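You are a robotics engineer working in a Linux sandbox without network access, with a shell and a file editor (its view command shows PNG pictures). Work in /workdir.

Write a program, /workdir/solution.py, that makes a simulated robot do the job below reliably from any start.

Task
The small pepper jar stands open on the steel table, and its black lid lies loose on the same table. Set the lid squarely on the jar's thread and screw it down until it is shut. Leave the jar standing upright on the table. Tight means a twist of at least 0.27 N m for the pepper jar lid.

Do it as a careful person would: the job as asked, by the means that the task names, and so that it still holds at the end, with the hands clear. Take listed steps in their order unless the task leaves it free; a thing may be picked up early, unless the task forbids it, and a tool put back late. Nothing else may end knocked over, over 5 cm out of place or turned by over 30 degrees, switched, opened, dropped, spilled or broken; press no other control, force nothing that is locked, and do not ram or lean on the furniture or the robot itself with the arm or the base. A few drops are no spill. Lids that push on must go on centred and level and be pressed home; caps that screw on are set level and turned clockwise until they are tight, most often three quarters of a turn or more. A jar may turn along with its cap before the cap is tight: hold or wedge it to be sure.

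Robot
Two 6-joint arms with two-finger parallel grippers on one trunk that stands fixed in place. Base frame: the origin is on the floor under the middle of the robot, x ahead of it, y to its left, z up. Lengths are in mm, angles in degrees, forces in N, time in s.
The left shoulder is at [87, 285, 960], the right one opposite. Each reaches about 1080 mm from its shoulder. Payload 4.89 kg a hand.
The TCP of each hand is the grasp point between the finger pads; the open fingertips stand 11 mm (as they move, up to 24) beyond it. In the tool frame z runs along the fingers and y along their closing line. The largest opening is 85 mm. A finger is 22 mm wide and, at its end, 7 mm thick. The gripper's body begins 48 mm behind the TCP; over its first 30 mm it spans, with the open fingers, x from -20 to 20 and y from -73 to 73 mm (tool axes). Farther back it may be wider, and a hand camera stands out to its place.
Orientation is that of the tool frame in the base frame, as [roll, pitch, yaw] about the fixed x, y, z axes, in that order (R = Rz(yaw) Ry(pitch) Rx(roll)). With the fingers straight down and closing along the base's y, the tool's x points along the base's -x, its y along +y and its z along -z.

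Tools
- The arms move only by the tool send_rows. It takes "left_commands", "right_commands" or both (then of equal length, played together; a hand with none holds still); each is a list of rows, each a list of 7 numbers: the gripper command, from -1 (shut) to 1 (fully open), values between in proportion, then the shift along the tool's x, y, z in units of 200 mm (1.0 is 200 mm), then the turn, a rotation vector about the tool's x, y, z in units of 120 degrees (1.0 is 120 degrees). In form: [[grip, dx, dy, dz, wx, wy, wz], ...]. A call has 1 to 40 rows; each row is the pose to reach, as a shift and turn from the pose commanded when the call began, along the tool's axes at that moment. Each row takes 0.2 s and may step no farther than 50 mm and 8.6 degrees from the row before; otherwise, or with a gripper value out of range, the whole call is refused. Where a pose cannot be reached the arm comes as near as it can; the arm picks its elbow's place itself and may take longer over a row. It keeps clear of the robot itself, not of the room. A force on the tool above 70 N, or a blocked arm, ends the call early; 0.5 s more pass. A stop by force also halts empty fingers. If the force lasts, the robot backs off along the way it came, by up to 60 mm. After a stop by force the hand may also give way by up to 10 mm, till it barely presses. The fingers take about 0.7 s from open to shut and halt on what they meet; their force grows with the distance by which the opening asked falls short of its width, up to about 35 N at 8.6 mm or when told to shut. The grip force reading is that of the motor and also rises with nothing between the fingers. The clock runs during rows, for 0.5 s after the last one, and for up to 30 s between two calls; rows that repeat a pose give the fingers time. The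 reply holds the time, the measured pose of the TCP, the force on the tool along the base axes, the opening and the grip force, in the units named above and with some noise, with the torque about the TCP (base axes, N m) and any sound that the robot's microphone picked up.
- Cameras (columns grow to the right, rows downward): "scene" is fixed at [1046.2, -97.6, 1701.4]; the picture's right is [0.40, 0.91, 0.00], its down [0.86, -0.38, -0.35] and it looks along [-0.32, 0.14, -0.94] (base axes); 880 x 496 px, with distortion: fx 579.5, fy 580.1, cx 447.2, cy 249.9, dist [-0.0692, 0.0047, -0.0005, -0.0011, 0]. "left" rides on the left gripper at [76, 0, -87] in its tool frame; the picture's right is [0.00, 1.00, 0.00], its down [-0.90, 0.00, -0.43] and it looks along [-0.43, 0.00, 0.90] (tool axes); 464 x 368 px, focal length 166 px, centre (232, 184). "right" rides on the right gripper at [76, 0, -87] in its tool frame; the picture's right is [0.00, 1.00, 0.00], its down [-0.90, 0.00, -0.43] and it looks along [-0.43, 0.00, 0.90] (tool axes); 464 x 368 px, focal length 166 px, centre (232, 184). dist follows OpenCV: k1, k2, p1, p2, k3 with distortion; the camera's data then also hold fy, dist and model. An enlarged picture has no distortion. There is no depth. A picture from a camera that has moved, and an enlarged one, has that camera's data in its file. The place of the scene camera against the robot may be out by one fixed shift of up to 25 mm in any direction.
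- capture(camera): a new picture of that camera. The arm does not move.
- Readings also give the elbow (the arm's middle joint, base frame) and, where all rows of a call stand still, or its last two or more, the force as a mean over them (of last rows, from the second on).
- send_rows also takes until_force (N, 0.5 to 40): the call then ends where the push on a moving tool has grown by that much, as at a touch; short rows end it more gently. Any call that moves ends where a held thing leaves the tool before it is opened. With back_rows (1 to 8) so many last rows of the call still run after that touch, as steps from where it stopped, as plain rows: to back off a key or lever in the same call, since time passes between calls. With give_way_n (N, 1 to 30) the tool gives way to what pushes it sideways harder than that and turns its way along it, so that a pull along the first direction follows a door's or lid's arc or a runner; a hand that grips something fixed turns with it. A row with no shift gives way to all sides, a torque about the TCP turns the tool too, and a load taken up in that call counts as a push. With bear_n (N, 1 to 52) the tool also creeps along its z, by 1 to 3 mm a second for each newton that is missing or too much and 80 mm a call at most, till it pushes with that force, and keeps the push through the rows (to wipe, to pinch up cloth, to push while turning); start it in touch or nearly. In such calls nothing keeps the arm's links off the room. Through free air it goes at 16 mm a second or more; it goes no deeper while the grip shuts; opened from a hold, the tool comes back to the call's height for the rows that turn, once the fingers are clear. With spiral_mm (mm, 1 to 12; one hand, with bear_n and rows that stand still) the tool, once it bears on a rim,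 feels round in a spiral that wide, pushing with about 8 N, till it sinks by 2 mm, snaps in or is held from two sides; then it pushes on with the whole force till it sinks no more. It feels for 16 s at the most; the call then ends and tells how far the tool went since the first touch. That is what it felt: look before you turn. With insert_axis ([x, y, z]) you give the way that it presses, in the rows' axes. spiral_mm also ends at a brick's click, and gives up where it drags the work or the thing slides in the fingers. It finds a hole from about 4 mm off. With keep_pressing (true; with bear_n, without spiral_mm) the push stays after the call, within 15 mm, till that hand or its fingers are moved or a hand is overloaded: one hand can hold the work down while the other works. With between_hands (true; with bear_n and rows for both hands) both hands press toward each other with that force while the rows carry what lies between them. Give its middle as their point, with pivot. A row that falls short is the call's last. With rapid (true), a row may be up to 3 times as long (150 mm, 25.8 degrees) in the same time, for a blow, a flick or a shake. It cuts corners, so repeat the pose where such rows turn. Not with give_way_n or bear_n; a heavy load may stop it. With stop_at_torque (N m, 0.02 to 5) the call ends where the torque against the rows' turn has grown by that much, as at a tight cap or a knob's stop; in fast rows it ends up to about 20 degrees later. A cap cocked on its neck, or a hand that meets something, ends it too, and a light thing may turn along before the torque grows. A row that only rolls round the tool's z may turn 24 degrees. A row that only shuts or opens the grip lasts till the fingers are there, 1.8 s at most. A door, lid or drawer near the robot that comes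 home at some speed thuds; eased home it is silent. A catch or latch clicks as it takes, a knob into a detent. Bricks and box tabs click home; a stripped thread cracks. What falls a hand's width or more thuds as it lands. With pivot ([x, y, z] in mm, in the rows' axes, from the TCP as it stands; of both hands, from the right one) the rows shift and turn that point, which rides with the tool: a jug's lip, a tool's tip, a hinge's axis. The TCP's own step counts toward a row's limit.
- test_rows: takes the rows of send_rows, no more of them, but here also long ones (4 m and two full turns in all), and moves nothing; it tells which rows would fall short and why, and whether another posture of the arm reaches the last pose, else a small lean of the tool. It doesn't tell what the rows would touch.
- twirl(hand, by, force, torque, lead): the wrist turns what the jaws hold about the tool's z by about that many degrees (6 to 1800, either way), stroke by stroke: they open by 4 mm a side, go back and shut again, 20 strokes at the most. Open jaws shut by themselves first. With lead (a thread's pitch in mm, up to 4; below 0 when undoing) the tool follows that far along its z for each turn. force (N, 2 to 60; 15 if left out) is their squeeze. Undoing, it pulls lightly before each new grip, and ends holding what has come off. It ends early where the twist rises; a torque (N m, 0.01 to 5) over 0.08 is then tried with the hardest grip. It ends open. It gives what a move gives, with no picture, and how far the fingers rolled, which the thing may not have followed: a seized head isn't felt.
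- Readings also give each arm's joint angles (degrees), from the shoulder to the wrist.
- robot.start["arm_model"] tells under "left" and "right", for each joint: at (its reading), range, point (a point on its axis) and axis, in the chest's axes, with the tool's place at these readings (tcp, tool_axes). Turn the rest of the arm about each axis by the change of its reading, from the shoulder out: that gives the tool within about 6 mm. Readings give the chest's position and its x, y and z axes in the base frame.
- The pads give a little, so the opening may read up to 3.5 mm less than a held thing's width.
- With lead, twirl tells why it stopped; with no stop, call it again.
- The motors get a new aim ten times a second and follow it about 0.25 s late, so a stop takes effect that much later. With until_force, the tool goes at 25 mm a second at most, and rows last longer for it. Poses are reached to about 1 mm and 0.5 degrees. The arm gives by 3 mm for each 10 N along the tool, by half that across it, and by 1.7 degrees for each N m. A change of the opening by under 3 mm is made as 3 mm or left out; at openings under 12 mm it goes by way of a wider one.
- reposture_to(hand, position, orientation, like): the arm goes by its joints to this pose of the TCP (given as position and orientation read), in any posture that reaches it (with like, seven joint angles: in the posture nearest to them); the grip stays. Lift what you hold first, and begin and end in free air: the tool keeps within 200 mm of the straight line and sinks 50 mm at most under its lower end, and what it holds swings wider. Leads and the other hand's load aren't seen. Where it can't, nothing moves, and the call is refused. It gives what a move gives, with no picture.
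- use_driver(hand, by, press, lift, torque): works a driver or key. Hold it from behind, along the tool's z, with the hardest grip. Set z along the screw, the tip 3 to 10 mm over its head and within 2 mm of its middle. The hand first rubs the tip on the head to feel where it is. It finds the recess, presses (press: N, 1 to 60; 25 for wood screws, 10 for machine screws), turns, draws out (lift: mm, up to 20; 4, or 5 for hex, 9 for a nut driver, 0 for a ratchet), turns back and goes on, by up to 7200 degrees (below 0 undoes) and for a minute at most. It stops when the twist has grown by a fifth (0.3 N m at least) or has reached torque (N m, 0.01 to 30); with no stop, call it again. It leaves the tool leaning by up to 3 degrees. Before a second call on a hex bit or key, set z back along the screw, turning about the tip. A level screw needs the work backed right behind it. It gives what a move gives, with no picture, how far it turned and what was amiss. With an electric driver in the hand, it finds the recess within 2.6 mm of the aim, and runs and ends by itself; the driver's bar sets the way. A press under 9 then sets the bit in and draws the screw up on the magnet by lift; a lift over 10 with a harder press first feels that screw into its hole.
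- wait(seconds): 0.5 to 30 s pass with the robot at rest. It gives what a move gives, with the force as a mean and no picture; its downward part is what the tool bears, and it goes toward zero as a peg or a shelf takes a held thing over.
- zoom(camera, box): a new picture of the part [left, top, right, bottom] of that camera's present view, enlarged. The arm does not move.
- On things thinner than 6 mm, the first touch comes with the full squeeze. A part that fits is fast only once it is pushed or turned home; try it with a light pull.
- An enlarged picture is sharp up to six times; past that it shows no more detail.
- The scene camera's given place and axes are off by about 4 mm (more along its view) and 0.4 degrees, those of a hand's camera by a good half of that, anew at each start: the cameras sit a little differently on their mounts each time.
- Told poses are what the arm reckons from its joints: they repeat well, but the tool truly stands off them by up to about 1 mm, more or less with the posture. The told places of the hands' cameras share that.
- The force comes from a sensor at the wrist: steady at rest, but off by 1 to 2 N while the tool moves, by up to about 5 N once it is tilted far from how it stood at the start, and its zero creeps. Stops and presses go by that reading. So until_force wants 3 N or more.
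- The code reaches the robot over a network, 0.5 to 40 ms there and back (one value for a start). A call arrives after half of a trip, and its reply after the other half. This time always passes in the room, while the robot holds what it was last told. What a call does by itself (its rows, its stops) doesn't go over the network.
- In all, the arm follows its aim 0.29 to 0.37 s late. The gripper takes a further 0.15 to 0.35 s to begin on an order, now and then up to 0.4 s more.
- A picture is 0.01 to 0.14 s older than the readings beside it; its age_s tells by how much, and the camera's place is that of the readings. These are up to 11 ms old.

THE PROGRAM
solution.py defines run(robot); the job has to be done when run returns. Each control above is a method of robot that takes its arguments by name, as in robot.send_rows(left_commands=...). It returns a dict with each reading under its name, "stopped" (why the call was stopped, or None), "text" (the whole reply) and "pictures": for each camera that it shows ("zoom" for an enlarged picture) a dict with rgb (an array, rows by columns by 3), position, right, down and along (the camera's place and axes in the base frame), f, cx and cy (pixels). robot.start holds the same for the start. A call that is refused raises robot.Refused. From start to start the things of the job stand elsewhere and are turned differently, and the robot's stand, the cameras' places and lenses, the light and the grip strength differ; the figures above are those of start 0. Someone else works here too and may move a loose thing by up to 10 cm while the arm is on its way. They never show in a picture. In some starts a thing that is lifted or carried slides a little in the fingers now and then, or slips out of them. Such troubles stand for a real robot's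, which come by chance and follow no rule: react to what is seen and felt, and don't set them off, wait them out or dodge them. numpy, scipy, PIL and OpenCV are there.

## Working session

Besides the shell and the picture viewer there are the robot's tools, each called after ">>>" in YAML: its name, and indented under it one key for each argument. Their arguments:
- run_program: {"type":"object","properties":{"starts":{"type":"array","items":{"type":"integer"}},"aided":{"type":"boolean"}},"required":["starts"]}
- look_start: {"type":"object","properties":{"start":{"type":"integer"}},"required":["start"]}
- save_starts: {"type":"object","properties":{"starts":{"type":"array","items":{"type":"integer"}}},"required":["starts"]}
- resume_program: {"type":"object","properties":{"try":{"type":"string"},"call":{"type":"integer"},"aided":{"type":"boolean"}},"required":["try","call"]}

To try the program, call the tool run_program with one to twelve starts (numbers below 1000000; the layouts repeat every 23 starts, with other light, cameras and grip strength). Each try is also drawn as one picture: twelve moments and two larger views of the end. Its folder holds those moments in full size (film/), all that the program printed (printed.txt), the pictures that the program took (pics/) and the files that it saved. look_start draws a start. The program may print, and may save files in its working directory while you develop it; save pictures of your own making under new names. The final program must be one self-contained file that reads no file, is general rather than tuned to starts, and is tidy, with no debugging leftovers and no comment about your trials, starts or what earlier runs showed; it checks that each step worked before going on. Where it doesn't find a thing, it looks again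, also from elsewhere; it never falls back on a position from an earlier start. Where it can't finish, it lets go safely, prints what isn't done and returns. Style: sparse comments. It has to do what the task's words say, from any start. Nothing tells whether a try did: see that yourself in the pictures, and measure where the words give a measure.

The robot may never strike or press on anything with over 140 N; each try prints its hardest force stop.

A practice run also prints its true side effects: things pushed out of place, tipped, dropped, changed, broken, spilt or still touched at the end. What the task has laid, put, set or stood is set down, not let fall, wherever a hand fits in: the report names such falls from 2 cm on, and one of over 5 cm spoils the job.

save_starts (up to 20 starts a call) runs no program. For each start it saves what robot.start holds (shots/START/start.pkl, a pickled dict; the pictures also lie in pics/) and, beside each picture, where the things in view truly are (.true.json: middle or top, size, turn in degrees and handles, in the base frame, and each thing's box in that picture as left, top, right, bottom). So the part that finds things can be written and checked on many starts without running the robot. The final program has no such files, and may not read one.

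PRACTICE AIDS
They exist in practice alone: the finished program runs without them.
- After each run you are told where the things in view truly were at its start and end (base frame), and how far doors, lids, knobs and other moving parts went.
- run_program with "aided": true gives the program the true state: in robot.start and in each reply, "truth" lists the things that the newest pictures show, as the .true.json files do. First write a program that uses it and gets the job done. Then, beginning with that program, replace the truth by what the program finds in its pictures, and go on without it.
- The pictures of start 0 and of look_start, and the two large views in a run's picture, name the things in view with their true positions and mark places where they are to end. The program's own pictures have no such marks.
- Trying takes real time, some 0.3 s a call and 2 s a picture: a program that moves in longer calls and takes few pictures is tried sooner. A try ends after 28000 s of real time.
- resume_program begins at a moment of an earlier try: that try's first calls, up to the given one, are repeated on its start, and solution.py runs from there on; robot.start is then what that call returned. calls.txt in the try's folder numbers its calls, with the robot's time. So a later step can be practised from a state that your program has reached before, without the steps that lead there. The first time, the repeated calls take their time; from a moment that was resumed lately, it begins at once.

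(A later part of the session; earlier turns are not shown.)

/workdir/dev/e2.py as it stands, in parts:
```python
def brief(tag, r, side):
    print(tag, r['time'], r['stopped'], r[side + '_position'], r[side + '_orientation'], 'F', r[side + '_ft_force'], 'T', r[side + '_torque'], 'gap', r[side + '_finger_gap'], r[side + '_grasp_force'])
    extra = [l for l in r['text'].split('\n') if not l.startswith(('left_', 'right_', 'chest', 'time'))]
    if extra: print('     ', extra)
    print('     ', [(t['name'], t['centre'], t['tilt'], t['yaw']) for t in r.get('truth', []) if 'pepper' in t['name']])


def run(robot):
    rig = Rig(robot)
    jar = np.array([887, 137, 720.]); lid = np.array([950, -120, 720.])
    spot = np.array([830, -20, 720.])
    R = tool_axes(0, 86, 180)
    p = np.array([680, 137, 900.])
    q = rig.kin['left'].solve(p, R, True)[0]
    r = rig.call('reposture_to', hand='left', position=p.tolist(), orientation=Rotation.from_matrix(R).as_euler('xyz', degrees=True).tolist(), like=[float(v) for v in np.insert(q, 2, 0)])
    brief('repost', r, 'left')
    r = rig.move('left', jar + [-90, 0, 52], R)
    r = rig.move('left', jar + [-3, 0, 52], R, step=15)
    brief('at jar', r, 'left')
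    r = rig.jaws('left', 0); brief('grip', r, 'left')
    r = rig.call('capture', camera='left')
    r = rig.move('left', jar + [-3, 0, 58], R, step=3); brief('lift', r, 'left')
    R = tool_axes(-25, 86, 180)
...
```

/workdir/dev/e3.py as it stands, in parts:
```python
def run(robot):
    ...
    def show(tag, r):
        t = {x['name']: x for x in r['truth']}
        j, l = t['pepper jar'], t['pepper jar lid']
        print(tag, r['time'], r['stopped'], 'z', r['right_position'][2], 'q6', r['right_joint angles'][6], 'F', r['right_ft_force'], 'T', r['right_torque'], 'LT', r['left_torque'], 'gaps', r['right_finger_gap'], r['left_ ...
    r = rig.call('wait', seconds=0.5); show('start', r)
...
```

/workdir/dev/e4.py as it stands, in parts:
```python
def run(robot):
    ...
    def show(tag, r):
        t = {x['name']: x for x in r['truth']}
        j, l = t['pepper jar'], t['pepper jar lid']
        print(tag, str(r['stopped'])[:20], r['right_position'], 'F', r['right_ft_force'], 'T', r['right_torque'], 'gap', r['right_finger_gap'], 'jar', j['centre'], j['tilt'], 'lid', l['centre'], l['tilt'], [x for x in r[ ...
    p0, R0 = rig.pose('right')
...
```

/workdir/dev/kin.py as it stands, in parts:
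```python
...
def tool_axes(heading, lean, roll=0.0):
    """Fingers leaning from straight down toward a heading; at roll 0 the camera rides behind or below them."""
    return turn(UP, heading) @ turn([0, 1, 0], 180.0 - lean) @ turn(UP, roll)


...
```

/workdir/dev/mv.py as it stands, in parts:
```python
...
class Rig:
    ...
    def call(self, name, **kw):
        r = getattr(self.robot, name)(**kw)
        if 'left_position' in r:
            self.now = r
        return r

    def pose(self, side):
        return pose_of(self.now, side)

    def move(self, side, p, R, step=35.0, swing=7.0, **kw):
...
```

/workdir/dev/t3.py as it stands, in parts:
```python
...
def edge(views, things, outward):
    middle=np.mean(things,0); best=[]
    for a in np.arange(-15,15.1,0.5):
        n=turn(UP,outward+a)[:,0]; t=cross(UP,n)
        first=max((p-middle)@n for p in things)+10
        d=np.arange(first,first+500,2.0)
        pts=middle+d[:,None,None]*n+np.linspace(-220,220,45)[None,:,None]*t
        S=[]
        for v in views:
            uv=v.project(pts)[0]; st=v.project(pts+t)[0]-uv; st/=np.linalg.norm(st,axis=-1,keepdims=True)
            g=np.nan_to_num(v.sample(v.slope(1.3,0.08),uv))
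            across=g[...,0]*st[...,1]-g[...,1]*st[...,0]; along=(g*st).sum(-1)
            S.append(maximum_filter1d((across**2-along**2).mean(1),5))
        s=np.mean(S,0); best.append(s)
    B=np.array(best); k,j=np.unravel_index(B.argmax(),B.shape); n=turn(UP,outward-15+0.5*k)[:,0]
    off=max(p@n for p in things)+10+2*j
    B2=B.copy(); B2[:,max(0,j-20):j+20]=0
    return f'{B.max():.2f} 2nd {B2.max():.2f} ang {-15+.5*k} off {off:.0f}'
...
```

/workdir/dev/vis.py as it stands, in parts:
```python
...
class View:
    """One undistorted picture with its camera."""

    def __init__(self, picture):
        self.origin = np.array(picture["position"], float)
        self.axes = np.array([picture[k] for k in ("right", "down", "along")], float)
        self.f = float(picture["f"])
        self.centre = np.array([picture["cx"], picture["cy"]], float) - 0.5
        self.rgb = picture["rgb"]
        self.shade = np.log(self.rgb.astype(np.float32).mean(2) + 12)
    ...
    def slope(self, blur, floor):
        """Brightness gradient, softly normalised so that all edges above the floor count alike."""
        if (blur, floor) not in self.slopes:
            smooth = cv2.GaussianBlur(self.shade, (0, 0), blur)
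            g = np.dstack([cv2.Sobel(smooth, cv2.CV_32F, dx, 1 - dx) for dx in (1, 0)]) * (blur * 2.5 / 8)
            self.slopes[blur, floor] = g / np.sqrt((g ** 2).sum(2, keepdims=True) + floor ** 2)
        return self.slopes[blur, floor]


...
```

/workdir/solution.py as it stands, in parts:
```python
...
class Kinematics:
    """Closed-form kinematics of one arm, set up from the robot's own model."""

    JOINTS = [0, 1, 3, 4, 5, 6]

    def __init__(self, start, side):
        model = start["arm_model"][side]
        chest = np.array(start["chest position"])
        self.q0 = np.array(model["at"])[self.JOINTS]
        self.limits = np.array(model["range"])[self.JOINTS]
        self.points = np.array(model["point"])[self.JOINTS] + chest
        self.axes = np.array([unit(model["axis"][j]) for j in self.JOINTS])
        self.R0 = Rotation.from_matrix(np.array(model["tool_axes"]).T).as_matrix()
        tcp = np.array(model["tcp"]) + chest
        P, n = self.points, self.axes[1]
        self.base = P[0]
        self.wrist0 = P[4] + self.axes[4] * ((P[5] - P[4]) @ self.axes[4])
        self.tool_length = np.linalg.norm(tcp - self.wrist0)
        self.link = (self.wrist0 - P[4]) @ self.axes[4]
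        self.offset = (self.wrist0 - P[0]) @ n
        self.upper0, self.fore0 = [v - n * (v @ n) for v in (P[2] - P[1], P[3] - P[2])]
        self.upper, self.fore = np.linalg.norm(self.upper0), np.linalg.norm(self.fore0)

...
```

```bash
cd /workdir; sed -i 's/d=np.arange(first,first+500,2.0)/d=first+np.arange(0,500,2.0)/' dev/t3.py; python3 dev/t3.py
```

```text
0 0.95 2nd 0.22 ang 2.0 off -720 | 0.55 2nd 0.21 ang 2.5 off 393 | right only 0.95 2nd 0.33 ang 2.0 off -726 | 0.58 2nd 0.24 ang 2.0 off 383
1 0.90 2nd 0.19 ang 1.5 off -680 | 0.60 2nd 0.23 ang 2.0 off 337 | right only 0.96 2nd 0.23 ang 1.5 off -682 | 0.60 2nd 0.26 ang 2.0 off 333
2 0.93 2nd 0.27 ang 2.0 off -676 | 0.51 2nd 0.29 ang 2.0 off 387 | right only 0.94 2nd 0.36 ang 2.0 off -682 | 0.52 2nd 0.35 ang 2.0 off 381
3 0.93 2nd 0.19 ang 2.0 off -728 | 0.57 2nd 0.30 ang 2.0 off 339 | right only 0.93 2nd 0.31 ang 2.0 off -728 | 0.63 2nd 0.36 ang 2.0 off 339
4 0.94 2nd 0.23 ang 2.0 off -676 | 0.41 2nd 0.24 ang 2.0 off 385 | right only 0.95 2nd 0.28 ang 2.0 off -676 | 0.54 2nd 0.32 ang 2.0 off 387
5 0.91 2nd 0.13 ang 1.5 off -629 | 0.68 2nd 0.25 ang 1.5 off 321 | right only 0.94 2nd 0.13 ang 1.5 off -635 | 0.75 2nd 0.30 ang 2.0 off 329
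6 0.90 2nd 0.18 ang 2.0 off -628 | 0.61 2nd 0.28 ang 2.0 off 334 | right only 0.92 2nd 0.16 ang 2.0 off -630 | 0.68 2nd 0.33 ang 2.0 off 334
7 0.94 2nd 0.21 ang 2.0 off -674 | 0.61 2nd 0.24 ang 2.5 off 339 | right only 0.96 2nd 0.32 ang 2.0 off -678 | 0.66 2nd 0.30 ang 2.0 off 331
8 0.93 2nd 0.27 ang 2.0 off -673 | 0.58 2nd 0.30 ang 1.5 off 329 | right only 0.96 2nd 0.38 ang 2.0 off -679 | 0.65 2nd 0.37 ang 1.5 off 329
9 0.87 2nd 0.18 ang 2.0 off -629 | 0.68 2nd 0.27 ang 2.0 off 331 | right only 0.93 2nd 0.21 ang 2.0 off -629 | 0.74 2nd 0.33 ang 2.0 off 331
10 0.90 2nd 0.19 ang 2.0 off -625 | 0.55 2nd 0.24 ang 2.0 off 381 | right only 0.92 2nd 0.14 ang 2.5 off -624 | 0.58 2nd 0.25 ang 2.0 off 379
11 0.88 2nd 0.17 ang 2.0 off -627 | 0.67 2nd 0.26 ang 2.0 off 283 | right only 0.93 2nd 0.22 ang 2.0 off -631 | 0.73 2nd 0.29 ang 2.0 off 283
12 0.93 2nd 0.13 ang 2.0 off -628 | 0.68 2nd 0.27 ang 2.5 off 289 | right only 0.95 2nd 0.14 ang 2.0 off -632 | 0.73 2nd 0.32 ang 2.5 off 285
13 0.90 2nd 0.28 ang 2.0 off -679 | 0.66 2nd 0.29 ang 2.0 off 337 | right only 0.96 2nd 0.45 ang 2.5 off -680 | 0.71 2nd 0.35 ang 2.0 off 337
14 0.95 2nd 0.22 ang 2.0 off -681 | 0.65 2nd 0.31 ang 2.5 off 293 | right only 0.95 2nd 0.27 ang 2.0 off -683 | 0.70 2nd 0.42 ang 2.0 off 287
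15 0.94 2nd 0.22 ang 2.0 off -681 | 0.70 2nd 0.28 ang 2.5 off 289 | right only 0.95 2nd 0.29 ang 2.0 off -681 | 0.79 2nd 0.37 ang 2.5 off 289
16 0.92 2nd 0.23 ang 2.0 off -628 | 0.68 2nd 0.31 ang 2.0 off 333 | right only 0.94 2nd 0.34 ang 2.5 off -631 | 0.77 2nd 0.42 ang 2.0 off 333
17 0.93 2nd 0.19 ang 2.0 off -627 | 0.62 2nd 0.29 ang 2.0 off 276 | right only 0.94 2nd 0.24 ang 2.0 off -631 | 0.65 2nd 0.36 ang 2.0 off 276
18 0.93 2nd 0.20 ang 2.0 off -625 | 0.54 2nd 0.26 ang 2.0 off 386 | right only 0.94 2nd 0.34 ang 2.0 off -627 | 0.57 2nd 0.36 ang 2.0 off 388
19 0.95 2nd 0.21 ang 2.0 off -725 | 0.51 2nd 0.24 ang 2.0 off 385 | right only 0.96 2nd 0.32 ang 2.0 off -729 | 0.59 2nd 0.31 ang 2.0 off 385
20 0.93 2nd 0.22 ang 2.0 off -676 | 0.59 2nd 0.24 ang 2.0 off 333 | right only 0.94 2nd 0.29 ang 1.5 off -683 | 0.66 2nd 0.25 ang 2.0 off 329
21 0.91 2nd 0.21 ang 2.0 off -681 | 0.71 2nd 0.23 ang 2.0 off 286 | right only 0.93 2nd 0.29 ang 2.0 off -681 | 0.79 2nd 0.28 ang 2.0 off 286
22 0.94 2nd 0.19 ang 2.0 off -726 | 0.50 2nd 0.23 ang 2.0 off 385 | right only 0.97 2nd 0.24 ang 1.5 off -733 | 0.54 2nd 0.29 ang 1.5 off 376
```

```bash
cd /workdir; cat > dev/e6.py <<'EOF'

def run(robot):
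    rig = Rig(robot)
    rig.grip = dict(left=-1.0, right=-1.0)
    def show(tag, r):
        t = {x['name']: x for x in r['truth']}
        j, l = t['pepper jar'], t['pepper jar lid']
        print(tag, r['time'], str(r['stopped'])[:200], r['right_position'], 'F', r['right_ft_force'], 'T', r['right_torque'], 'jar', j['centre'], j['tilt'], 'lid', l['centre'], l['tilt'], [x for x in r['text'].split('\n') if not x.startswith(('left', 'right', 'chest', 'time', 'stopped'))])
    p0, R0 = rig.pose('right')
    R0 = tool_axes(15, 0)
    def rel(d, w=0, n=1, hold=0):
        rows = [[-1.0, *[float(v) * k / n / 200 for v in d], 0, 0, w * k / n / 120] for k in range(1, n + 1)]
        r = rig.call('send_rows', right_commands=rows + rows[-1:] * hold)
        print(d, w, r['right_position'], r['right_orientation'])
    for k in range(3): rel([0, 0, 0])
    for k in range(3): print(rig.call('wait', seconds=1)['right_position'])
    for k in range(4): rel([0, 0.3, 0])
    for k in range(2): rel([0, -0.6, 0], hold=3)
    for k in range(2): rel([0, 0, -10], n=2); rel([0, 0, 10], n=2)
    for w in (-80, -80, 80, 80):
        rel([0, 0, 0], w, 5)
        pic = rig.call('capture', camera='right')['pictures']['right']
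        p, R = rig.pose('right')
        print('   cam', (R.T @ (pic['position'] - p)).round(2), (R.T @ pic['along']).round(4))
    for off in [(2.5, 0), (0, -2)]:
        p = p0 + [*off, -3]
        r = rig.move('right', p, R0); r = rig.move('right', p, R0)
        r = rig.move('right', p + [0, 0, -18], R0, step=1, until_force=4); show(f'{off}', r)
        r = rig.call('send_rows', right_commands=[[-1, 0, 0, 0, 0, 0, 0]] * 4, bear_n=8, spiral_mm=4); show('    spiral', r)
        r = rig.move('right', rig.pose('right')[0] + [0, 0, 20], R0, step=4)
EOF
cat dev/kin.py dev/mv.py dev/e6.py > solution.py
```

```text
(no output)
```

>>> resume_program:
  try: "004_start4"
  call: 33
  aided: true

```text
start 4: the program ran to its end; ended at 99 s after 34 calls; force stops 0; side effects: pepper jar is still touched; pepper jar/cap is still touched; picture: runs/009_start4/film.png
truly, at the start (base frame, mm): pepper jar middle [887.0, 137.0, 777.0], turned -126.0 degrees; rice wine bottle middle [832.0, 417.0, 870.0], turned 0.0 degrees; pepper jar lid middle [950.0, -120.0, 728.0], turned 0.0 degrees
truly, at the end (base frame, mm): pepper jar middle [831.0, -20.0, 777.0], turned -152.0 degrees; pepper jar lid middle [831.0, -19.0, 852.0], turned 0.0 degrees; rice wine bottle middle [832.0, 417.0, 870.0], turned 0.0 degrees
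-21.3, 864.2] [-179.8, 0.4, -165.0]
[0, 0, 0] 0 [830.9, -21.3, 864.3] [-179.8, 0.4, -165.0]
[0, 0, 0] 0 [830.9, -21.3, 864.3] [-179.8, 0.4, -165.0]
[830.9, -21.3, 864.3]
[830.9, -21.3, 864.3]
[830.9, -21.3, 864.3]
[0, 0.3, 0] 0 [830.9, -21.3, 864.3] [-179.8, 0.4, -165.0]
[0, 0.3, 0] 0 [830.9, -21.3, 864.3] [-179.8, 0.4, -165.0]
[0, 0.3, 0] 0 [831.1, -20.1, 864.2] [-179.8, 0.4, -165.0]
[0, 0.3, 0] 0 [831.1, -20.1, 864.3] [-179.8, 0.4, -165.0]
[0, -0.6, 0] 0 [831.1, -20.1, 864.2] [-179.8, 0.4, -165.0]
[0, -0.6, 0] 0 [831.1, -21.2, 864.1] [-179.8, 0.4, -165.0]
[0, 0, -10] 0 [831.1, -21.1, 874.6] [-179.8, 0.4, -165.0]
[0, 0, 10] 0 [830.8, -21.1, 863.8] [-179.8, 0.4, -165.0]
[0, 0, -10] 0 [830.8, -21.1, 874.3] [-179.8, 0.4, -165.0]
[0, 0, 10] 0 [830.9, -21.0, 863.8] [-179.8, 0.4, -165.0]
[0, 0, 0] -80 [830.8, -20.9, 863.7] [-179.7, 0.0, -85.4]
   cam [ 76.06   0.64 -88.  ] [-0.4301  0.0014  0.9028]
[0, 0, 0] -80 [830.6, -21.0, 864.7] [180.0, -0.6, -5.3]
   cam [ 75.29   0.53 -87.92] [-4.310e-01 -2.000e-04  9.024e-01]
[0, 0, 0] 80 [830.6, -21.0, 864.3] [-179.6, 0.0, -85.1]
   cam [ 76.1    0.29 -87.9 ] [-0.4301  0.001   0.9027]
[0, 0, 0] 80 [830.7, -21.1, 864.2] [-179.7, 0.5, -165.1]
   cam [ 76.18  -0.27 -87.77] [-0.4288 -0.      0.9034]
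(2.5, 0) 76.8 stopped in row 8 (right hand): the force on the tool changed by as much as was asked; the commanded pose now lies on the row's line, as far along as the tool got [833.7, -21.2, 857.8] F [0.2, -0.1, 0.4] T [0.01, 0.0, 0.01] jar [831.0, -21.0, 777.0] 0 lid [834.0, -21.0, 841.0] 0 []
    spiral 84.1 stopped in row 4 (right hand): it sank and bears again, or is held from two sides; the commanded pose is now the measured one [830.2, -20.2, 849.3] F [-0.6, -1.2, 0.9] T [0.07, -0.04, 0.0] jar [831.0, -20.0, 777.0] 0 lid [831.0, -20.0, 832.0] 0 ['the right tool went since the first touch: [-3.5, 1.2, -8.4]']
(0, -2) 89.6 stopped in row 8 (right hand): the force on the tool changed by as much as was asked; the commanded pose now lies on the row's line, as far along as the tool got [831.2, -22.9, 858.0] F [0.1, -0.3, 1.1] T [0.02, -0.02, 0.01] jar [831.0, -20.0, 777.0] 0 lid [831.0, -23.0, 841.0] 0 []
    spiral 97.6 stopped in row 4 (right hand): it sank and bears again, or is held from two sides; the commanded pose is now the measured one [830.4, -19.7, 849.4] F [-0.3, -0.6, 0.8] T [-0.03, -0.01, 0.01] jar [831.0, -20.0, 777.0] 0 lid [831.0, -20.0, 832.0] 0 ['the right tool went since the first touch: [-0.8, 3.3, -8.4]']
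```

```bash
cd /workdir; head -24 runs/009_start4/printed.txt | cut -c1-120
```

```text
[0, 0, 0] 0 [830.9, -21.3, 864.2] [-179.8, 0.4, -165.0]
[0, 0, 0] 0 [830.9, -21.3, 864.3] [-179.8, 0.4, -165.0]
[0, 0, 0] 0 [830.9, -21.3, 864.3] [-179.8, 0.4, -165.0]
[830.9, -21.3, 864.3]
[830.9, -21.3, 864.3]
[830.9, -21.3, 864.3]
[0, 0.3, 0] 0 [830.9, -21.3, 864.3] [-179.8, 0.4, -165.0]
[0, 0.3, 0] 0 [830.9, -21.3, 864.3] [-179.8, 0.4, -165.0]
[0, 0.3, 0] 0 [831.1, -20.1, 864.2] [-179.8, 0.4, -165.0]
[0, 0.3, 0] 0 [831.1, -20.1, 864.3] [-179.8, 0.4, -165.0]
[0, -0.6, 0] 0 [831.1, -20.1, 864.2] [-179.8, 0.4, -165.0]
[0, -0.6, 0] 0 [831.1, -21.2, 864.1] [-179.8, 0.4, -165.0]
[0, 0, -10] 0 [831.1, -21.1, 874.6] [-179.8, 0.4, -165.0]
[0, 0, 10] 0 [830.8, -21.1, 863.8] [-179.8, 0.4, -165.0]
[0, 0, -10] 0 [830.8, -21.1, 874.3] [-179.8, 0.4, -165.0]
[0, 0, 10] 0 [830.9, -21.0, 863.8] [-179.8, 0.4, -165.0]
[0, 0, 0] -80 [830.8, -20.9, 863.7] [-179.7, 0.0, -85.4]
   cam [ 76.06   0.64 -88.  ] [-0.4301  0.0014  0.9028]
[0, 0, 0] -80 [830.6, -21.0, 864.7] [180.0, -0.6, -5.3]
   cam [ 75.29   0.53 -87.92] [-4.310e-01 -2.000e-04  9.024e-01]
[0, 0, 0] 80 [830.6, -21.0, 864.3] [-179.6, 0.0, -85.1]
   cam [ 76.1    0.29 -87.9 ] [-0.4301  0.001   0.9027]
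[0, 0, 0] 80 [830.7, -21.1, 864.2] [-179.7, 0.5, -165.1]
   cam [ 76.18  -0.27 -87.77] [-0.4288 -0.      0.9034]
```

```bash
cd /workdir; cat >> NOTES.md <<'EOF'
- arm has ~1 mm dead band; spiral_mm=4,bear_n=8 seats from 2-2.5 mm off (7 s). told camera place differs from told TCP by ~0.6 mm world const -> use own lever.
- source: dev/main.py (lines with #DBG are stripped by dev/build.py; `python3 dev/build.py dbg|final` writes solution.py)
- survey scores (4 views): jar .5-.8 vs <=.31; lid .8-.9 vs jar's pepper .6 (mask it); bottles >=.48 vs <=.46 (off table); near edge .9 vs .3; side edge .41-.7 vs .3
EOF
cat > dev/build.py <<'EOF'
import sys,re
src=open('/workdir/dev/main.py').read()
if sys.argv[1]=='final':
    src=''.join(l for l in src.splitlines(True) if '#DBG' not in l)
else:
    src+=open('/workdir/dev/dbg.py').read()
    for extra in sys.argv[2:]: src+=open(extra).read()
open('/workdir/solution.py','w').write(src)
compile(src,'solution.py','exec')
EOF
cat > dev/dbg.py <<'EOF'


def dbg(job, *a):
    def f(v):
        if isinstance(v, np.ndarray): return str(np.round(v, 2).tolist())
        if isinstance(v, (float, np.floating)): return f'{v:.2f}'
        return str(v)
    print(f"[{job.state['time']:.0f}s p{job.state.get('npic', 0)}]", *[f(v) for v in a], flush=True)


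def truth(job, name):
    for t in job.state.get('truth', []):
        if t['name'] == name:
            return f"TRUE {t['centre']} tilt {t['tilt']} yaw {t['yaw']}"
    return ''


def keep(job, tag, view, **more):
    import pickle
    n = job.state['nkeep'] = job.state.get('nkeep', 0) + 1
    pickle.dump(dict(tag=tag, rgb=view.rgb, origin=view.origin, axes=view.axes, f=view.f, centre=view.centre,
                     state={k: v for k, v in job.state.items() if k not in ('pictures', 'text', 'arm_model')}, **more), open(f'k{n:03d}_{tag}.pkl', 'wb'))
EOF
cat > dev/main.py <<'EOF'
"""Screw the black lid onto the pepper jar: one hand holds the jar from the side, the other caps it."""
import cv2
import numpy as np
from scipy.ndimage import maximum_filter1d
from scipy.optimize import least_squares
from scipy.spatial.transform import Rotation

UP = np.array([0.0, 0.0, 1.0])
TABLE_Z = 720.0

# Sizes in mm; heights are counted from a thing's foot.
JAR_WIDTH, JAR_HEIGHT, RING_HEIGHT = 51.0, 113.0, 95.0
LID_WIDTH, LID_HEIGHT = 44.0, 15.0
SEATED, SHUT = 105.0, 102.0
HOLD_HEIGHT, HOLD_LEAN = 56.0, 86.0
FINGERTIP = 21.5
PINCH = FINGERTIP + 2.0

TWIST_NEEDED, TWIST_AIM = 0.27, 0.43


class Trouble(Exception):
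    pass


# ---------------------------------------------------------------- geometry

def norm(v):
    return float(np.linalg.norm(v))


def unit(v):
    return np.asarray(v, float) / norm(v)


def cross(a, b):
    return np.array([a[1] * b[2] - a[2] * b[1], a[2] * b[0] - a[0] * b[2], a[0] * b[1] - a[1] * b[0]])


def flat(v):
    return np.array([v[0], v[1], 0.0])


def on_table(v):
    return flat(v) + TABLE_Z * UP


def turn(axis, degrees):
    return cv2.Rodrigues(unit(axis) * np.radians(degrees))[0]


def rotvec(R):
    return Rotation.from_matrix(R).as_rotvec(degrees=True)


def angle_about(axis, a, b):
    return np.degrees(np.arctan2(axis @ cross(a, b), a @ b - (a @ axis) * (b @ axis)))


def bearing(v):
    return np.degrees(np.arctan2(v[1], v[0]))


def tilt(axis):
    return np.degrees(np.arccos(np.clip(axis[2], -1, 1)))


def tool_axes(heading, lean, roll=0.0):
    """Fingers leaning from straight down toward a heading; at roll 0 the camera trails them."""
    return turn(UP, heading) @ turn([0, 1, 0], 180.0 - lean) @ turn(UP, roll)


def between(a, b, step, swing):
    """Poses evenly spaced from a (left out) to b."""
    (p0, R0), (p1, R1) = a, b
    w = np.radians(rotvec(R0.T @ R1))
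    count = int(max(norm(p1 - p0) / step, np.degrees(norm(w)) / swing)) + 1
    return [(p0 + (p1 - p0) * k / count, R0 @ cv2.Rodrigues(w * k / count)[0]) for k in range(1, count + 1)]


def beads(a, b, radius):
    """Spheres (x, y, z, radius) that fill a rod."""
    count = int(norm(b - a) / (0.7 * radius)) + 2
    return np.column_stack([np.linspace(a, b, count), np.full(count, radius)])


def separation(spheres, others):
    if not len(spheres) or not len(others):
        return np.inf
    distance = np.linalg.norm(spheres[:, None, :3] - others[None, :, :3], axis=2)
    return float((distance - spheres[:, None, 3] - others[None, :, 3]).min())


def grid(low, high, step):
    x, y = np.meshgrid(np.arange(low[0], high[0] + 1e-6, step), np.arange(low[1], high[1] + 1e-6, step))
    return np.stack([x, y, np.full_like(x, TABLE_Z)], -1).reshape(-1, 3)


def jar_spheres(foot):
    return beads(foot + 20 * UP, foot + 92 * UP, 28)


def lid_spheres(foot):
    rim = [foot + turn(UP, a) @ [15, 0, 7] for a in range(0, 360, 45)]
    return np.array([[*p, 9] for p in rim + [foot + 7 * UP]])


def bottle_spheres(foot):
    return np.vstack([beads(foot + 20 * UP, foot + 200 * UP, 63), beads(foot + 230 * UP, foot + 255 * UP, 54),
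                      beads(foot + 290 * UP, foot + 320 * UP, 34)])


class Kinematics:
    """Closed-form kinematics of one arm, set up from the robot's own model."""

    JOINTS = [0, 1, 3, 4, 5, 6]

    def __init__(self, start, side):
        model, chest = start["arm_model"][side], np.array(start["chest position"])
        self.q0 = np.array(model["at"])[self.JOINTS]
        self.limits = np.array(model["range"])[self.JOINTS]
        self.axes = np.array([unit(model["axis"][j]) for j in self.JOINTS])
        self.R0 = Rotation.from_matrix(np.array(model["tool_axes"]).T).as_matrix()
        points, n = np.array(model["point"])[self.JOINTS] + chest, self.axes[1]
        self.base = points[0]
        self.link = (points[5] - points[4]) @ self.axes[4]
        wrist = points[4] + self.link * self.axes[4]
        self.tool_length = norm(model["tcp"] + chest - wrist)
        self.offset = (wrist - self.base) @ n
        self.upper, self.fore = [v - n * (v @ n) for v in (points[2] - points[1], points[3] - points[2])]
        self.wrist_sense = np.sign(self.axes[4] @ cross(n, self.R0[:, 2]) * self.q0[4])
        self.roll_sense = np.sign(self.axes[5] @ self.R0[:, 2])

    def solve(self, p, R, flipped):
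        """Joint angles and link spheres for a tool pose with the elbow up, or None out of reach."""
        z = R[:, 2]
        wrist = p - self.tool_length * z
        out = flat(wrist - self.base)
        if norm(out) < 2 * abs(self.offset):
            return None
        u = turn(UP, -np.degrees(np.arcsin(self.offset / norm(out)))) @ unit(out)
        n = cross(UP, u)
        if norm(cross(n, z)) < 0.3:
            return None
        a5 = unit(cross(n, z)) * self.wrist_sense * (-1 if flipped else 1)
        knuckle = wrist - self.link * a5
        x, h = (knuckle - self.base) @ u, knuckle[2] - self.base[2]
        span, l1, l2 = np.hypot(x, h), norm(self.upper), norm(self.fore)
        if span >= l1 + l2:
            return None
        rise = np.arctan2(h, x) + np.arccos(np.clip((span ** 2 + l1 ** 2 - l2 ** 2) / (2 * span * l1), -1, 1))
        upper = l1 * (u * np.cos(rise) + UP * np.sin(rise))
        fore = x * u + h * UP - upper
        pairs = [(self.axes[1], n), (self.upper, upper), (self.fore, fore), (self.axes[4], a5),
                 (self.R0[:, 2], z), (self.R0[:, 0], R[:, 0])]
        q, M = self.q0.copy(), np.eye(3)
        for j, (was, now) in enumerate(pairs):
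            change = angle_about(self.axes[j], was, M.T @ now)
            q[j] += change
            M = M @ turn(self.axes[j], change)
        middle = self.limits.mean(1)
        q = middle + (q - middle + 180) % 360 - 180
        inward, elbow = n * np.sign(self.offset), self.base + upper
        links = [beads(self.base + 138 * inward, elbow + 138 * inward, 62), beads(elbow, elbow + fore, 48),
                 beads(elbow + fore - 25 * inward, knuckle, 46), beads(knuckle - 25 * np.sign(self.link) * a5, wrist, 44),
                 beads(wrist - 25 * z, p - 90 * z, 40)]
        return q, np.vstack(links)


# ---------------------------------------------------------------- vision

class View:
    """One undistorted picture with its camera."""

    def __init__(self, picture):
        self.origin = np.array(picture["position"], float)
        self.axes = np.array([picture[k] for k in ("right", "down", "along")], float)
        self.f = float(picture["f"])
        self.centre = np.array([picture["cx"], picture["cy"]], float) - 0.5
        self.rgb = picture["rgb"]  #DBG
        self.shade = np.log(picture["rgb"].astype(np.float32).mean(2) + 12)
        self.slopes = {}

    def project(self, points):
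        local = (points - self.origin) @ self.axes.T
        return local[..., :2] / np.maximum(local[..., 2:], 1.0) * self.f + self.centre, local[..., 2]

    def scale(self, point):
        return self.f / max(float(self.project(point)[1]), 1.0)

    def slope(self, blur, floor=0.08):
        """Brightness gradient, softly normalised so that all edges above the floor count alike."""
        if blur not in self.slopes:
            smooth = cv2.GaussianBlur(self.shade, (0, 0), blur)
            g = np.dstack([cv2.Sobel(smooth, cv2.CV_32F, dx, 1 - dx) for dx in (1, 0)]) * (blur * 2.5 / 8)
            self.slopes[blur] = g / np.sqrt((g ** 2).sum(2, keepdims=True) + floor ** 2)
        return self.slopes[blur]

    def covered(self, spheres):
        mask = np.zeros(self.shade.shape, np.uint8)
        circle = np.array([[np.cos(a), np.sin(a)] for a in np.linspace(0, 2 * np.pi, 12, endpoint=False)])
        for *centre, radius in spheres:
            ray = centre - self.origin
            if ray @ self.axes[2] > radius:
                across = unit(cross(ray, self.axes[0]))
                rim = self.project(centre + radius * circle @ [across, unit(cross(ray, across))])[0]
                cv2.fillConvexPoly(mask, np.clip(rim, -5000, 5000).astype(np.int32), 1)
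        return mask > 0


def sample(image, uv):
    points = uv.reshape(-1, 2).astype(np.float32)
    padded = np.resize(points, (-(-len(points) // 1024), 1024, 2))
    values = cv2.remap(image, padded, None, cv2.INTER_LINEAR, borderValue=(np.nan,) * 4)
    return values.reshape(-1, *image.shape[2:])[:len(points)].reshape(*uv.shape[:-1], *image.shape[2:])


def stitch(left, right):
    a, b = left["rgb"].astype(np.float32), right["rgb"].astype(np.float32)
    seam_a, seam_b = a[:, -1].mean(1), b[:, 0].mean(1)
    usable = (seam_a < 235) & (seam_b < 235)
    gain = np.median((seam_a[usable] + 1) / (seam_b[usable] + 1)) if usable.any() else 1.0
    return dict(left, rgb=np.minimum(np.hstack([a, b * gain]), 250 * min(gain, 1)))


# An outline has one row per sample: radius, height, bearing from the camera's side, flank (+-1, or 0 on
# a circle), sense of travel, half thickness of a rounded edge, and whether the inside must be the darker.

def arc(radius, height, start, end, count, tube=0.0, dark=1):
    return [(radius, height, np.radians(a), 0, np.sign(end - start), tube, dark)
            for a in np.linspace(start, end, count)]


def flanks(radius, low, high, count, dark=1):
    return [(radius, h, 0, side, 1, 0, dark) for side in (1, -1) for h in np.linspace(low, high, count)]


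def ring(count):
    last = 360 - 360 / count
    return arc(19.6, RING_HEIGHT, 0, last, count, 1.6) + arc(19.6, RING_HEIGHT, last, 0, count, 1.6)


JAR = np.array(flanks(22.2, 14, 56, 8) + arc(22.2, 60.5, 110, 250, 6) + ring(10))
RING = np.array(ring(60))
LID = np.array(arc(22, 14.5, 95, 265, 14) + flanks(22, 3, 12, 3) + arc(22, 0, -70, 70, 5))
LID_CLOSE = np.array(arc(21, 14, 80, 280, 44, 1, 0) + arc(21.5, 14.7, -70, 70, 20, 0, 0) + arc(22, 0, -75, 75, 30, 0, 0))
BOTTLE = np.array(flanks(58, 30, 165, 12, 0) + arc(52, 3, -70, 70, 8, 0, 0))


def outline(view, shape, foot, axis=UP, least=0.0):
    """Pixels on the outline of a round thing at foot, and their normals toward the outside."""
    radius, height, angle, flank, sense, tube, _ = shape.T
    toward = view.origin - foot
    toward = toward - (toward @ axis)[..., None] * axis
    distance = np.linalg.norm(toward, axis=-1, keepdims=True) + 1e-6
    e = (toward / distance)[..., None, :]
    t = np.cross(axis, e)
    angle = angle + flank * np.arccos(np.minimum(radius / distance, 1))
    cos, sin = np.cos(angle)[..., None], np.sin(angle)[..., None]
    points = foot[..., None, :] + radius[:, None] * (cos * e + sin * t) + height[:, None] * axis
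    tangent = np.where(flank[:, None] == 0, cos * t - sin * e, flank[:, None] * axis) * sense[:, None]
    uv, depth = view.project(points)
    step = view.project(points + 0.5 * tangent)[0] - uv
    normal = np.stack([-step[..., 1], step[..., 0]], -1) / (np.linalg.norm(step, axis=-1, keepdims=True) + 1e-9)
    width = np.where(tube > 0, np.maximum(tube * view.f / np.maximum(depth, 1), least), 0)
    return uv + normal * width[..., None], normal


def match(views, shape, feet, blur, hidden=(), axis=UP):
    """How well the visible edges follow the outline at each foot: 0 for not at all, 1 for fully."""
    total, seen = np.zeros(len(feet)), np.zeros(len(feet))
    for view in views:
        slope = np.where(view.covered(hidden)[..., None], np.float32(np.nan), view.slope(blur))
        for part in np.array_split(np.arange(len(feet)), 1 + len(feet) // 2000):
            uv, normal = outline(view, shape, feet[part], axis, 1.2 * blur)
            g = sample(slope, uv)
            across = (g * normal).sum(-1)
            agree = np.where(shape[:, 6] > 0, across, 2 * across ** 2 - (g ** 2).sum(-1))
            total[part] += np.nansum(agree, -1)
            seen[part] += np.isfinite(agree).sum(-1)
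    return total / np.maximum(seen, 0.7 * len(shape) * len(views))


def fit(view, shape, foot, shifts, tilts=(), axis=UP, reach=2.0):
    """Pull the outline onto the nearest edges. Gives the foot, the axis and the share of samples that fit."""
    smooth = cv2.GaussianBlur(view.shade, (0, 0), 1.2)
    scale = view.scale(foot + shape[:, 1].mean() * axis)
    shifts, tilts = np.reshape(shifts, (-1, 3)), np.reshape(tilts, (-1, 3))

    def pose(x):
        return foot + x[:len(shifts)] @ shifts, unit(axis + x[len(shifts):] @ tilts / 22)

    def misses(x):
        return ((outline(view, shape, *pose(x))[0] - target) * normal).sum(1)

    x = np.zeros(len(shifts) + len(tilts))
    for span in (reach, reach / 2, 0.6, 0.5):
        pixels = max(span * scale, 2.0)
        uv, normal = outline(view, shape, *pose(x))
        offsets = np.arange(-pixels - 0.5, pixels + 0.51, 0.25)
        profile = np.nan_to_num(np.gradient(sample(smooth, uv[:, None] + offsets[:, None] * normal[:, None]), axis=1))
        profile = np.where(shape[:, 6:] > 0, profile, np.abs(profile)) * 12
        best = (profile * np.exp(-0.5 * (offsets / pixels) ** 2)).argmax(1)
        weight = np.clip(profile[np.arange(len(best)), best] / 0.15, 0, 1)
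        target = uv + offsets[best, None] * normal
        x = least_squares(lambda x: np.append(weight * misses(x), 0.02 * x), x, loss="cauchy", f_scale=pixels / 4).x
    return *pose(x), float(np.mean((np.abs(misses(x)) < max(0.25 * scale, 1.0)) & (weight > 0.3)))


def locate(view, shape, guess, radius, lift=0.0):
    """Best place of an upright thing within radius of a guess, and its score."""
    scale = view.scale(guess + shape[:, 1].mean() * UP)
    blur = round(max(1.3, 0.7 * scale), 1)
    feet = grid(guess - radius, guess + radius, 1.3 * blur / scale) + (guess[2] - TABLE_Z) * UP
    scores = match([view], shape, feet, blur)
    return feet[scores.argmax()], float(scores.max())


def table_edge(views, things, outward):
    """The long straight edge beyond the things in about this direction: (normal, offset, score)."""
    middle, best = np.mean(things, 0), (None, None, 0.0)
    for heading in np.arange(outward - 15, outward + 15.1, 0.5):
        n = turn(UP, heading)[:, 0]
        t = cross(UP, n)
        depths = max((p - middle) @ n for p in things) + np.arange(10, 600, 2.0)
        points = middle + depths[:, None, None] * n + np.linspace(-220, 220, 45)[:, None] * t
        score = 0
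        for view in views:
            uv = view.project(points)[0]
            step = view.project(points + t)[0] - uv
            g = np.nan_to_num(sample(view.slope(1.3), uv))
            along = (g * step).sum(-1) / (np.linalg.norm(step, axis=-1) + 1e-9)
            score = score + maximum_filter1d(((g ** 2).sum(-1) - 2 * along ** 2).mean(1), 5) / len(views)
        if score.max() > best[2]:
            best = n, middle @ n + depths[score.argmax()], float(score.max())
    return best


# ---------------------------------------------------------------- one arm

class Hand:
    def __init__(self, robot, state, side):
        self.robot, self.state, self.side = robot, state, side
        self.sign = 1 if side == "left" else -1
        self.kin = Kinematics(robot.start, side)
        self.opening = 85.0
        self.bias = np.zeros(3)
        picture = robot.start["pictures"][side]
        self.lens = picture["f"], np.array([picture["cx"], picture["cy"]]), np.array(picture["rgb"].shape[1::-1])
        self.mount = self.R.T @ (picture["position"] - self.p)
        self.gaze = np.array([picture[k] for k in ("right", "down", "along")]) @ self.R

    def read(self, name):
        return np.array(self.state[f"{self.side}_{name}"], float)

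    @property
    def p(self):
        return self.read("position")

    @property
    def R(self):
        return Rotation.from_euler("xyz", self.read("orientation"), degrees=True).as_matrix()

    @property
    def q(self):
        return self.read("joint angles")[Kinematics.JOINTS]

    @property
    def flipped(self):
        return self.q[4] < 0

    @property
    def roll(self):
        """The last joint, counted clockwise as seen along the fingers."""
        return self.q[5] * self.kin.roll_sense

    def holds(self, width):
        return abs(self.read("finger_gap") - width + 1) < 3.5

    def call(self, name, **arguments):
        reply = getattr(self.robot, name)(**arguments)
        self.state.update(reply)
        return reply

    def send(self, steps, **options):
        """Play (shift, turn) steps given in mm and degrees along the tool's axes; gives why it stopped."""
        grip = self.opening / 42.5 - 1
        rows = [[float(v) for v in (grip, *(shift / 200), *(w / 120))] for shift, w in steps]
        stopped = self.call("send_rows", **{self.side + "_commands": rows}, **options)["stopped"]
        if stopped and not options: dbg(self, 'STOP', self.side, stopped, self.p)  #DBG
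        return stopped

    def move(self, p, R=None, step=30.0, **options):
        R = self.R if R is None else R
        while True:
            p0, R0 = self.p, self.R
            poses = between((p0, R0), (p, R), step, 7.0)
            part = poses[:38 if norm(rotvec(R0.T @ R)) < 150 else 18]
            steps = [(R0.T @ (q - p0), rotvec(R0.T @ Q)) for q, Q in part]
            stopped = self.send(steps + steps[-1:] * 2, **options)
            if stopped or len(part) == len(poses) or norm(self.p - part[-1][0]) > 10:
                return stopped

    def settle(self, p, R):
        for _ in range(4):
            if norm(self.p - p) < 0.6 and norm(rotvec(self.R.T @ R)) < 0.6:
                break
            self.move(p, R, 10.0)

    def spin(self, angle, step=18.0, sink=0.0, **options):
        count = int(np.ceil(abs(angle) / step)) or 1
        steps = [(sink * UP * k / count, angle * UP * k / count) for k in range(1, count + 1)]
        return self.send(steps + steps[-1:] * 2, **options)

    def spin_to(self, roll):
        for _ in range(3):
            if abs(roll - self.roll) > 3:
                self.spin(np.clip(roll - self.roll, -170, 170))

    def rest(self, rows=3, **options):
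        return self.send([(np.zeros(3), np.zeros(3))] * rows, **options)

    def jaws(self, opening):
        self.opening = opening
        self.rest()

    def zoom(self, box):
        picture = dict(self.call("zoom", camera=self.side, box=[int(v) for v in box])["pictures"]["zoom"])
        self.state['npic'] = self.state.get('npic', 0) + 1  #DBG
        picture["position"] = self.p + self.R @ (self.mount + self.bias)
        return picture

    def look(self, point, span):
        """An enlarged view of about span mm around a point."""
        f, centre, size = self.lens
        local = self.gaze @ (self.R.T @ (point - self.p) - self.mount)
        depth = max(local[2], 30.0)
        half = size / 2 * np.clip(span * f / depth / size[1], 1 / 6, 1)
        middle = np.clip(local[:2] / depth * f + centre, half, size - half)
        return View(self.zoom(np.round([*(middle - half), *(middle + half)])))

    def panorama(self):
        """The part of the picture that lies beyond the fingers, at twice the size."""
        width, height = self.lens[2]
        top = height // 15
        return View(stitch(*[self.zoom([x, top, x + width // 2, top + height // 2]) for x in (0, width // 2)]))

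    def gripper(self, p, R):
        gap = max(self.opening, self.read("finger_gap")) / 2
        parts = [np.array([[82, 0, -100, 30]]), beads(np.array([0, -gap - 6, -62]), np.array([0, gap + 6, -62]), 26)]
        for side in (1, -1):
            parts.append(beads(np.array([0, side * (gap + 14), -36]), np.array([0, side * (gap + 4), 6]), 14))
        local = np.vstack(parts)
        return np.column_stack([p + local[:, :3] @ R.T, local[:, 3]])

    def spheres(self):
        solved = self.kin.solve(self.p, self.R, self.flipped)
        return np.vstack([self.gripper(self.p, self.R)] + ([solved[1]] if solved else []))

    def clearance(self, poses, obstacles, flipped=None, bend=12.0):
        """Least room around the arm along these poses; -inf if its joints cannot follow them."""
        room, last = np.inf, None
        for p, R in poses:
            solved = self.kin.solve(p, R, self.flipped if flipped is None else flipped)
            if solved is None:
                return -np.inf
            q, links = solved
            inside = (q > self.kin.limits[:, 0] + 2).all() and (q < self.kin.limits[:, 1] - 2).all()
            if not inside or q[2] < bend or (last is not None and np.abs(q - last).max() > 90):
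                return -np.inf
            if (links[:, 2] - links[:, 3]).min() < TABLE_Z + 10 or (p - self.kin.tool_length * R[:, 2])[0] < 230:
                return -np.inf
            room, last = min(room, separation(np.vstack([links, self.gripper(p, R)]), obstacles)), q
        return room


def path(waypoints, step=30.0):
    poses = [waypoints[0]]
    for a, b in zip(waypoints, waypoints[1:]):
        poses += between(a, b, step, 15.0)
    return poses


def hold_pose(foot, heading, back=0.0, up=0.0):
    R = tool_axes(heading, HOLD_LEAN, 180)
    return foot + (HOLD_HEIGHT + up) * UP - (back + 5) * unit(flat(R[:, 2])), R


def pinch_pose(foot, heading, lean, up=0.0):
    R, slant = tool_axes(heading, lean), np.sin(np.radians(lean))
    tip = foot + turn(UP, heading) @ [8 * slant, 0, PINCH - FINGERTIP + 11 * slant + up]
    return tip - FINGERTIP * R[:, 2], R


# ---------------------------------------------------------------- the job

class Job:
    # Places to survey the table from, for the hand on the left; the other hand's are mirrored.
    LOOKOUTS = [((520, 190, 1170), -5), ((450, 330, 1140), -20), ((540, 60, 1110), 0), ((600, 260, 1230), -15)]

    def __init__(self, robot):
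        self.state = dict(robot.start)
        self.holder, self.capper = Hand(robot, self.state, "left"), Hand(robot, self.state, "right")
        self.jar = self.lid = None
        self.bottles, self.edges = [], []
        self.jar_held = self.lid_held = self.tight = False

    def other(self, hand):
        return self.capper if hand is self.holder else self.holder

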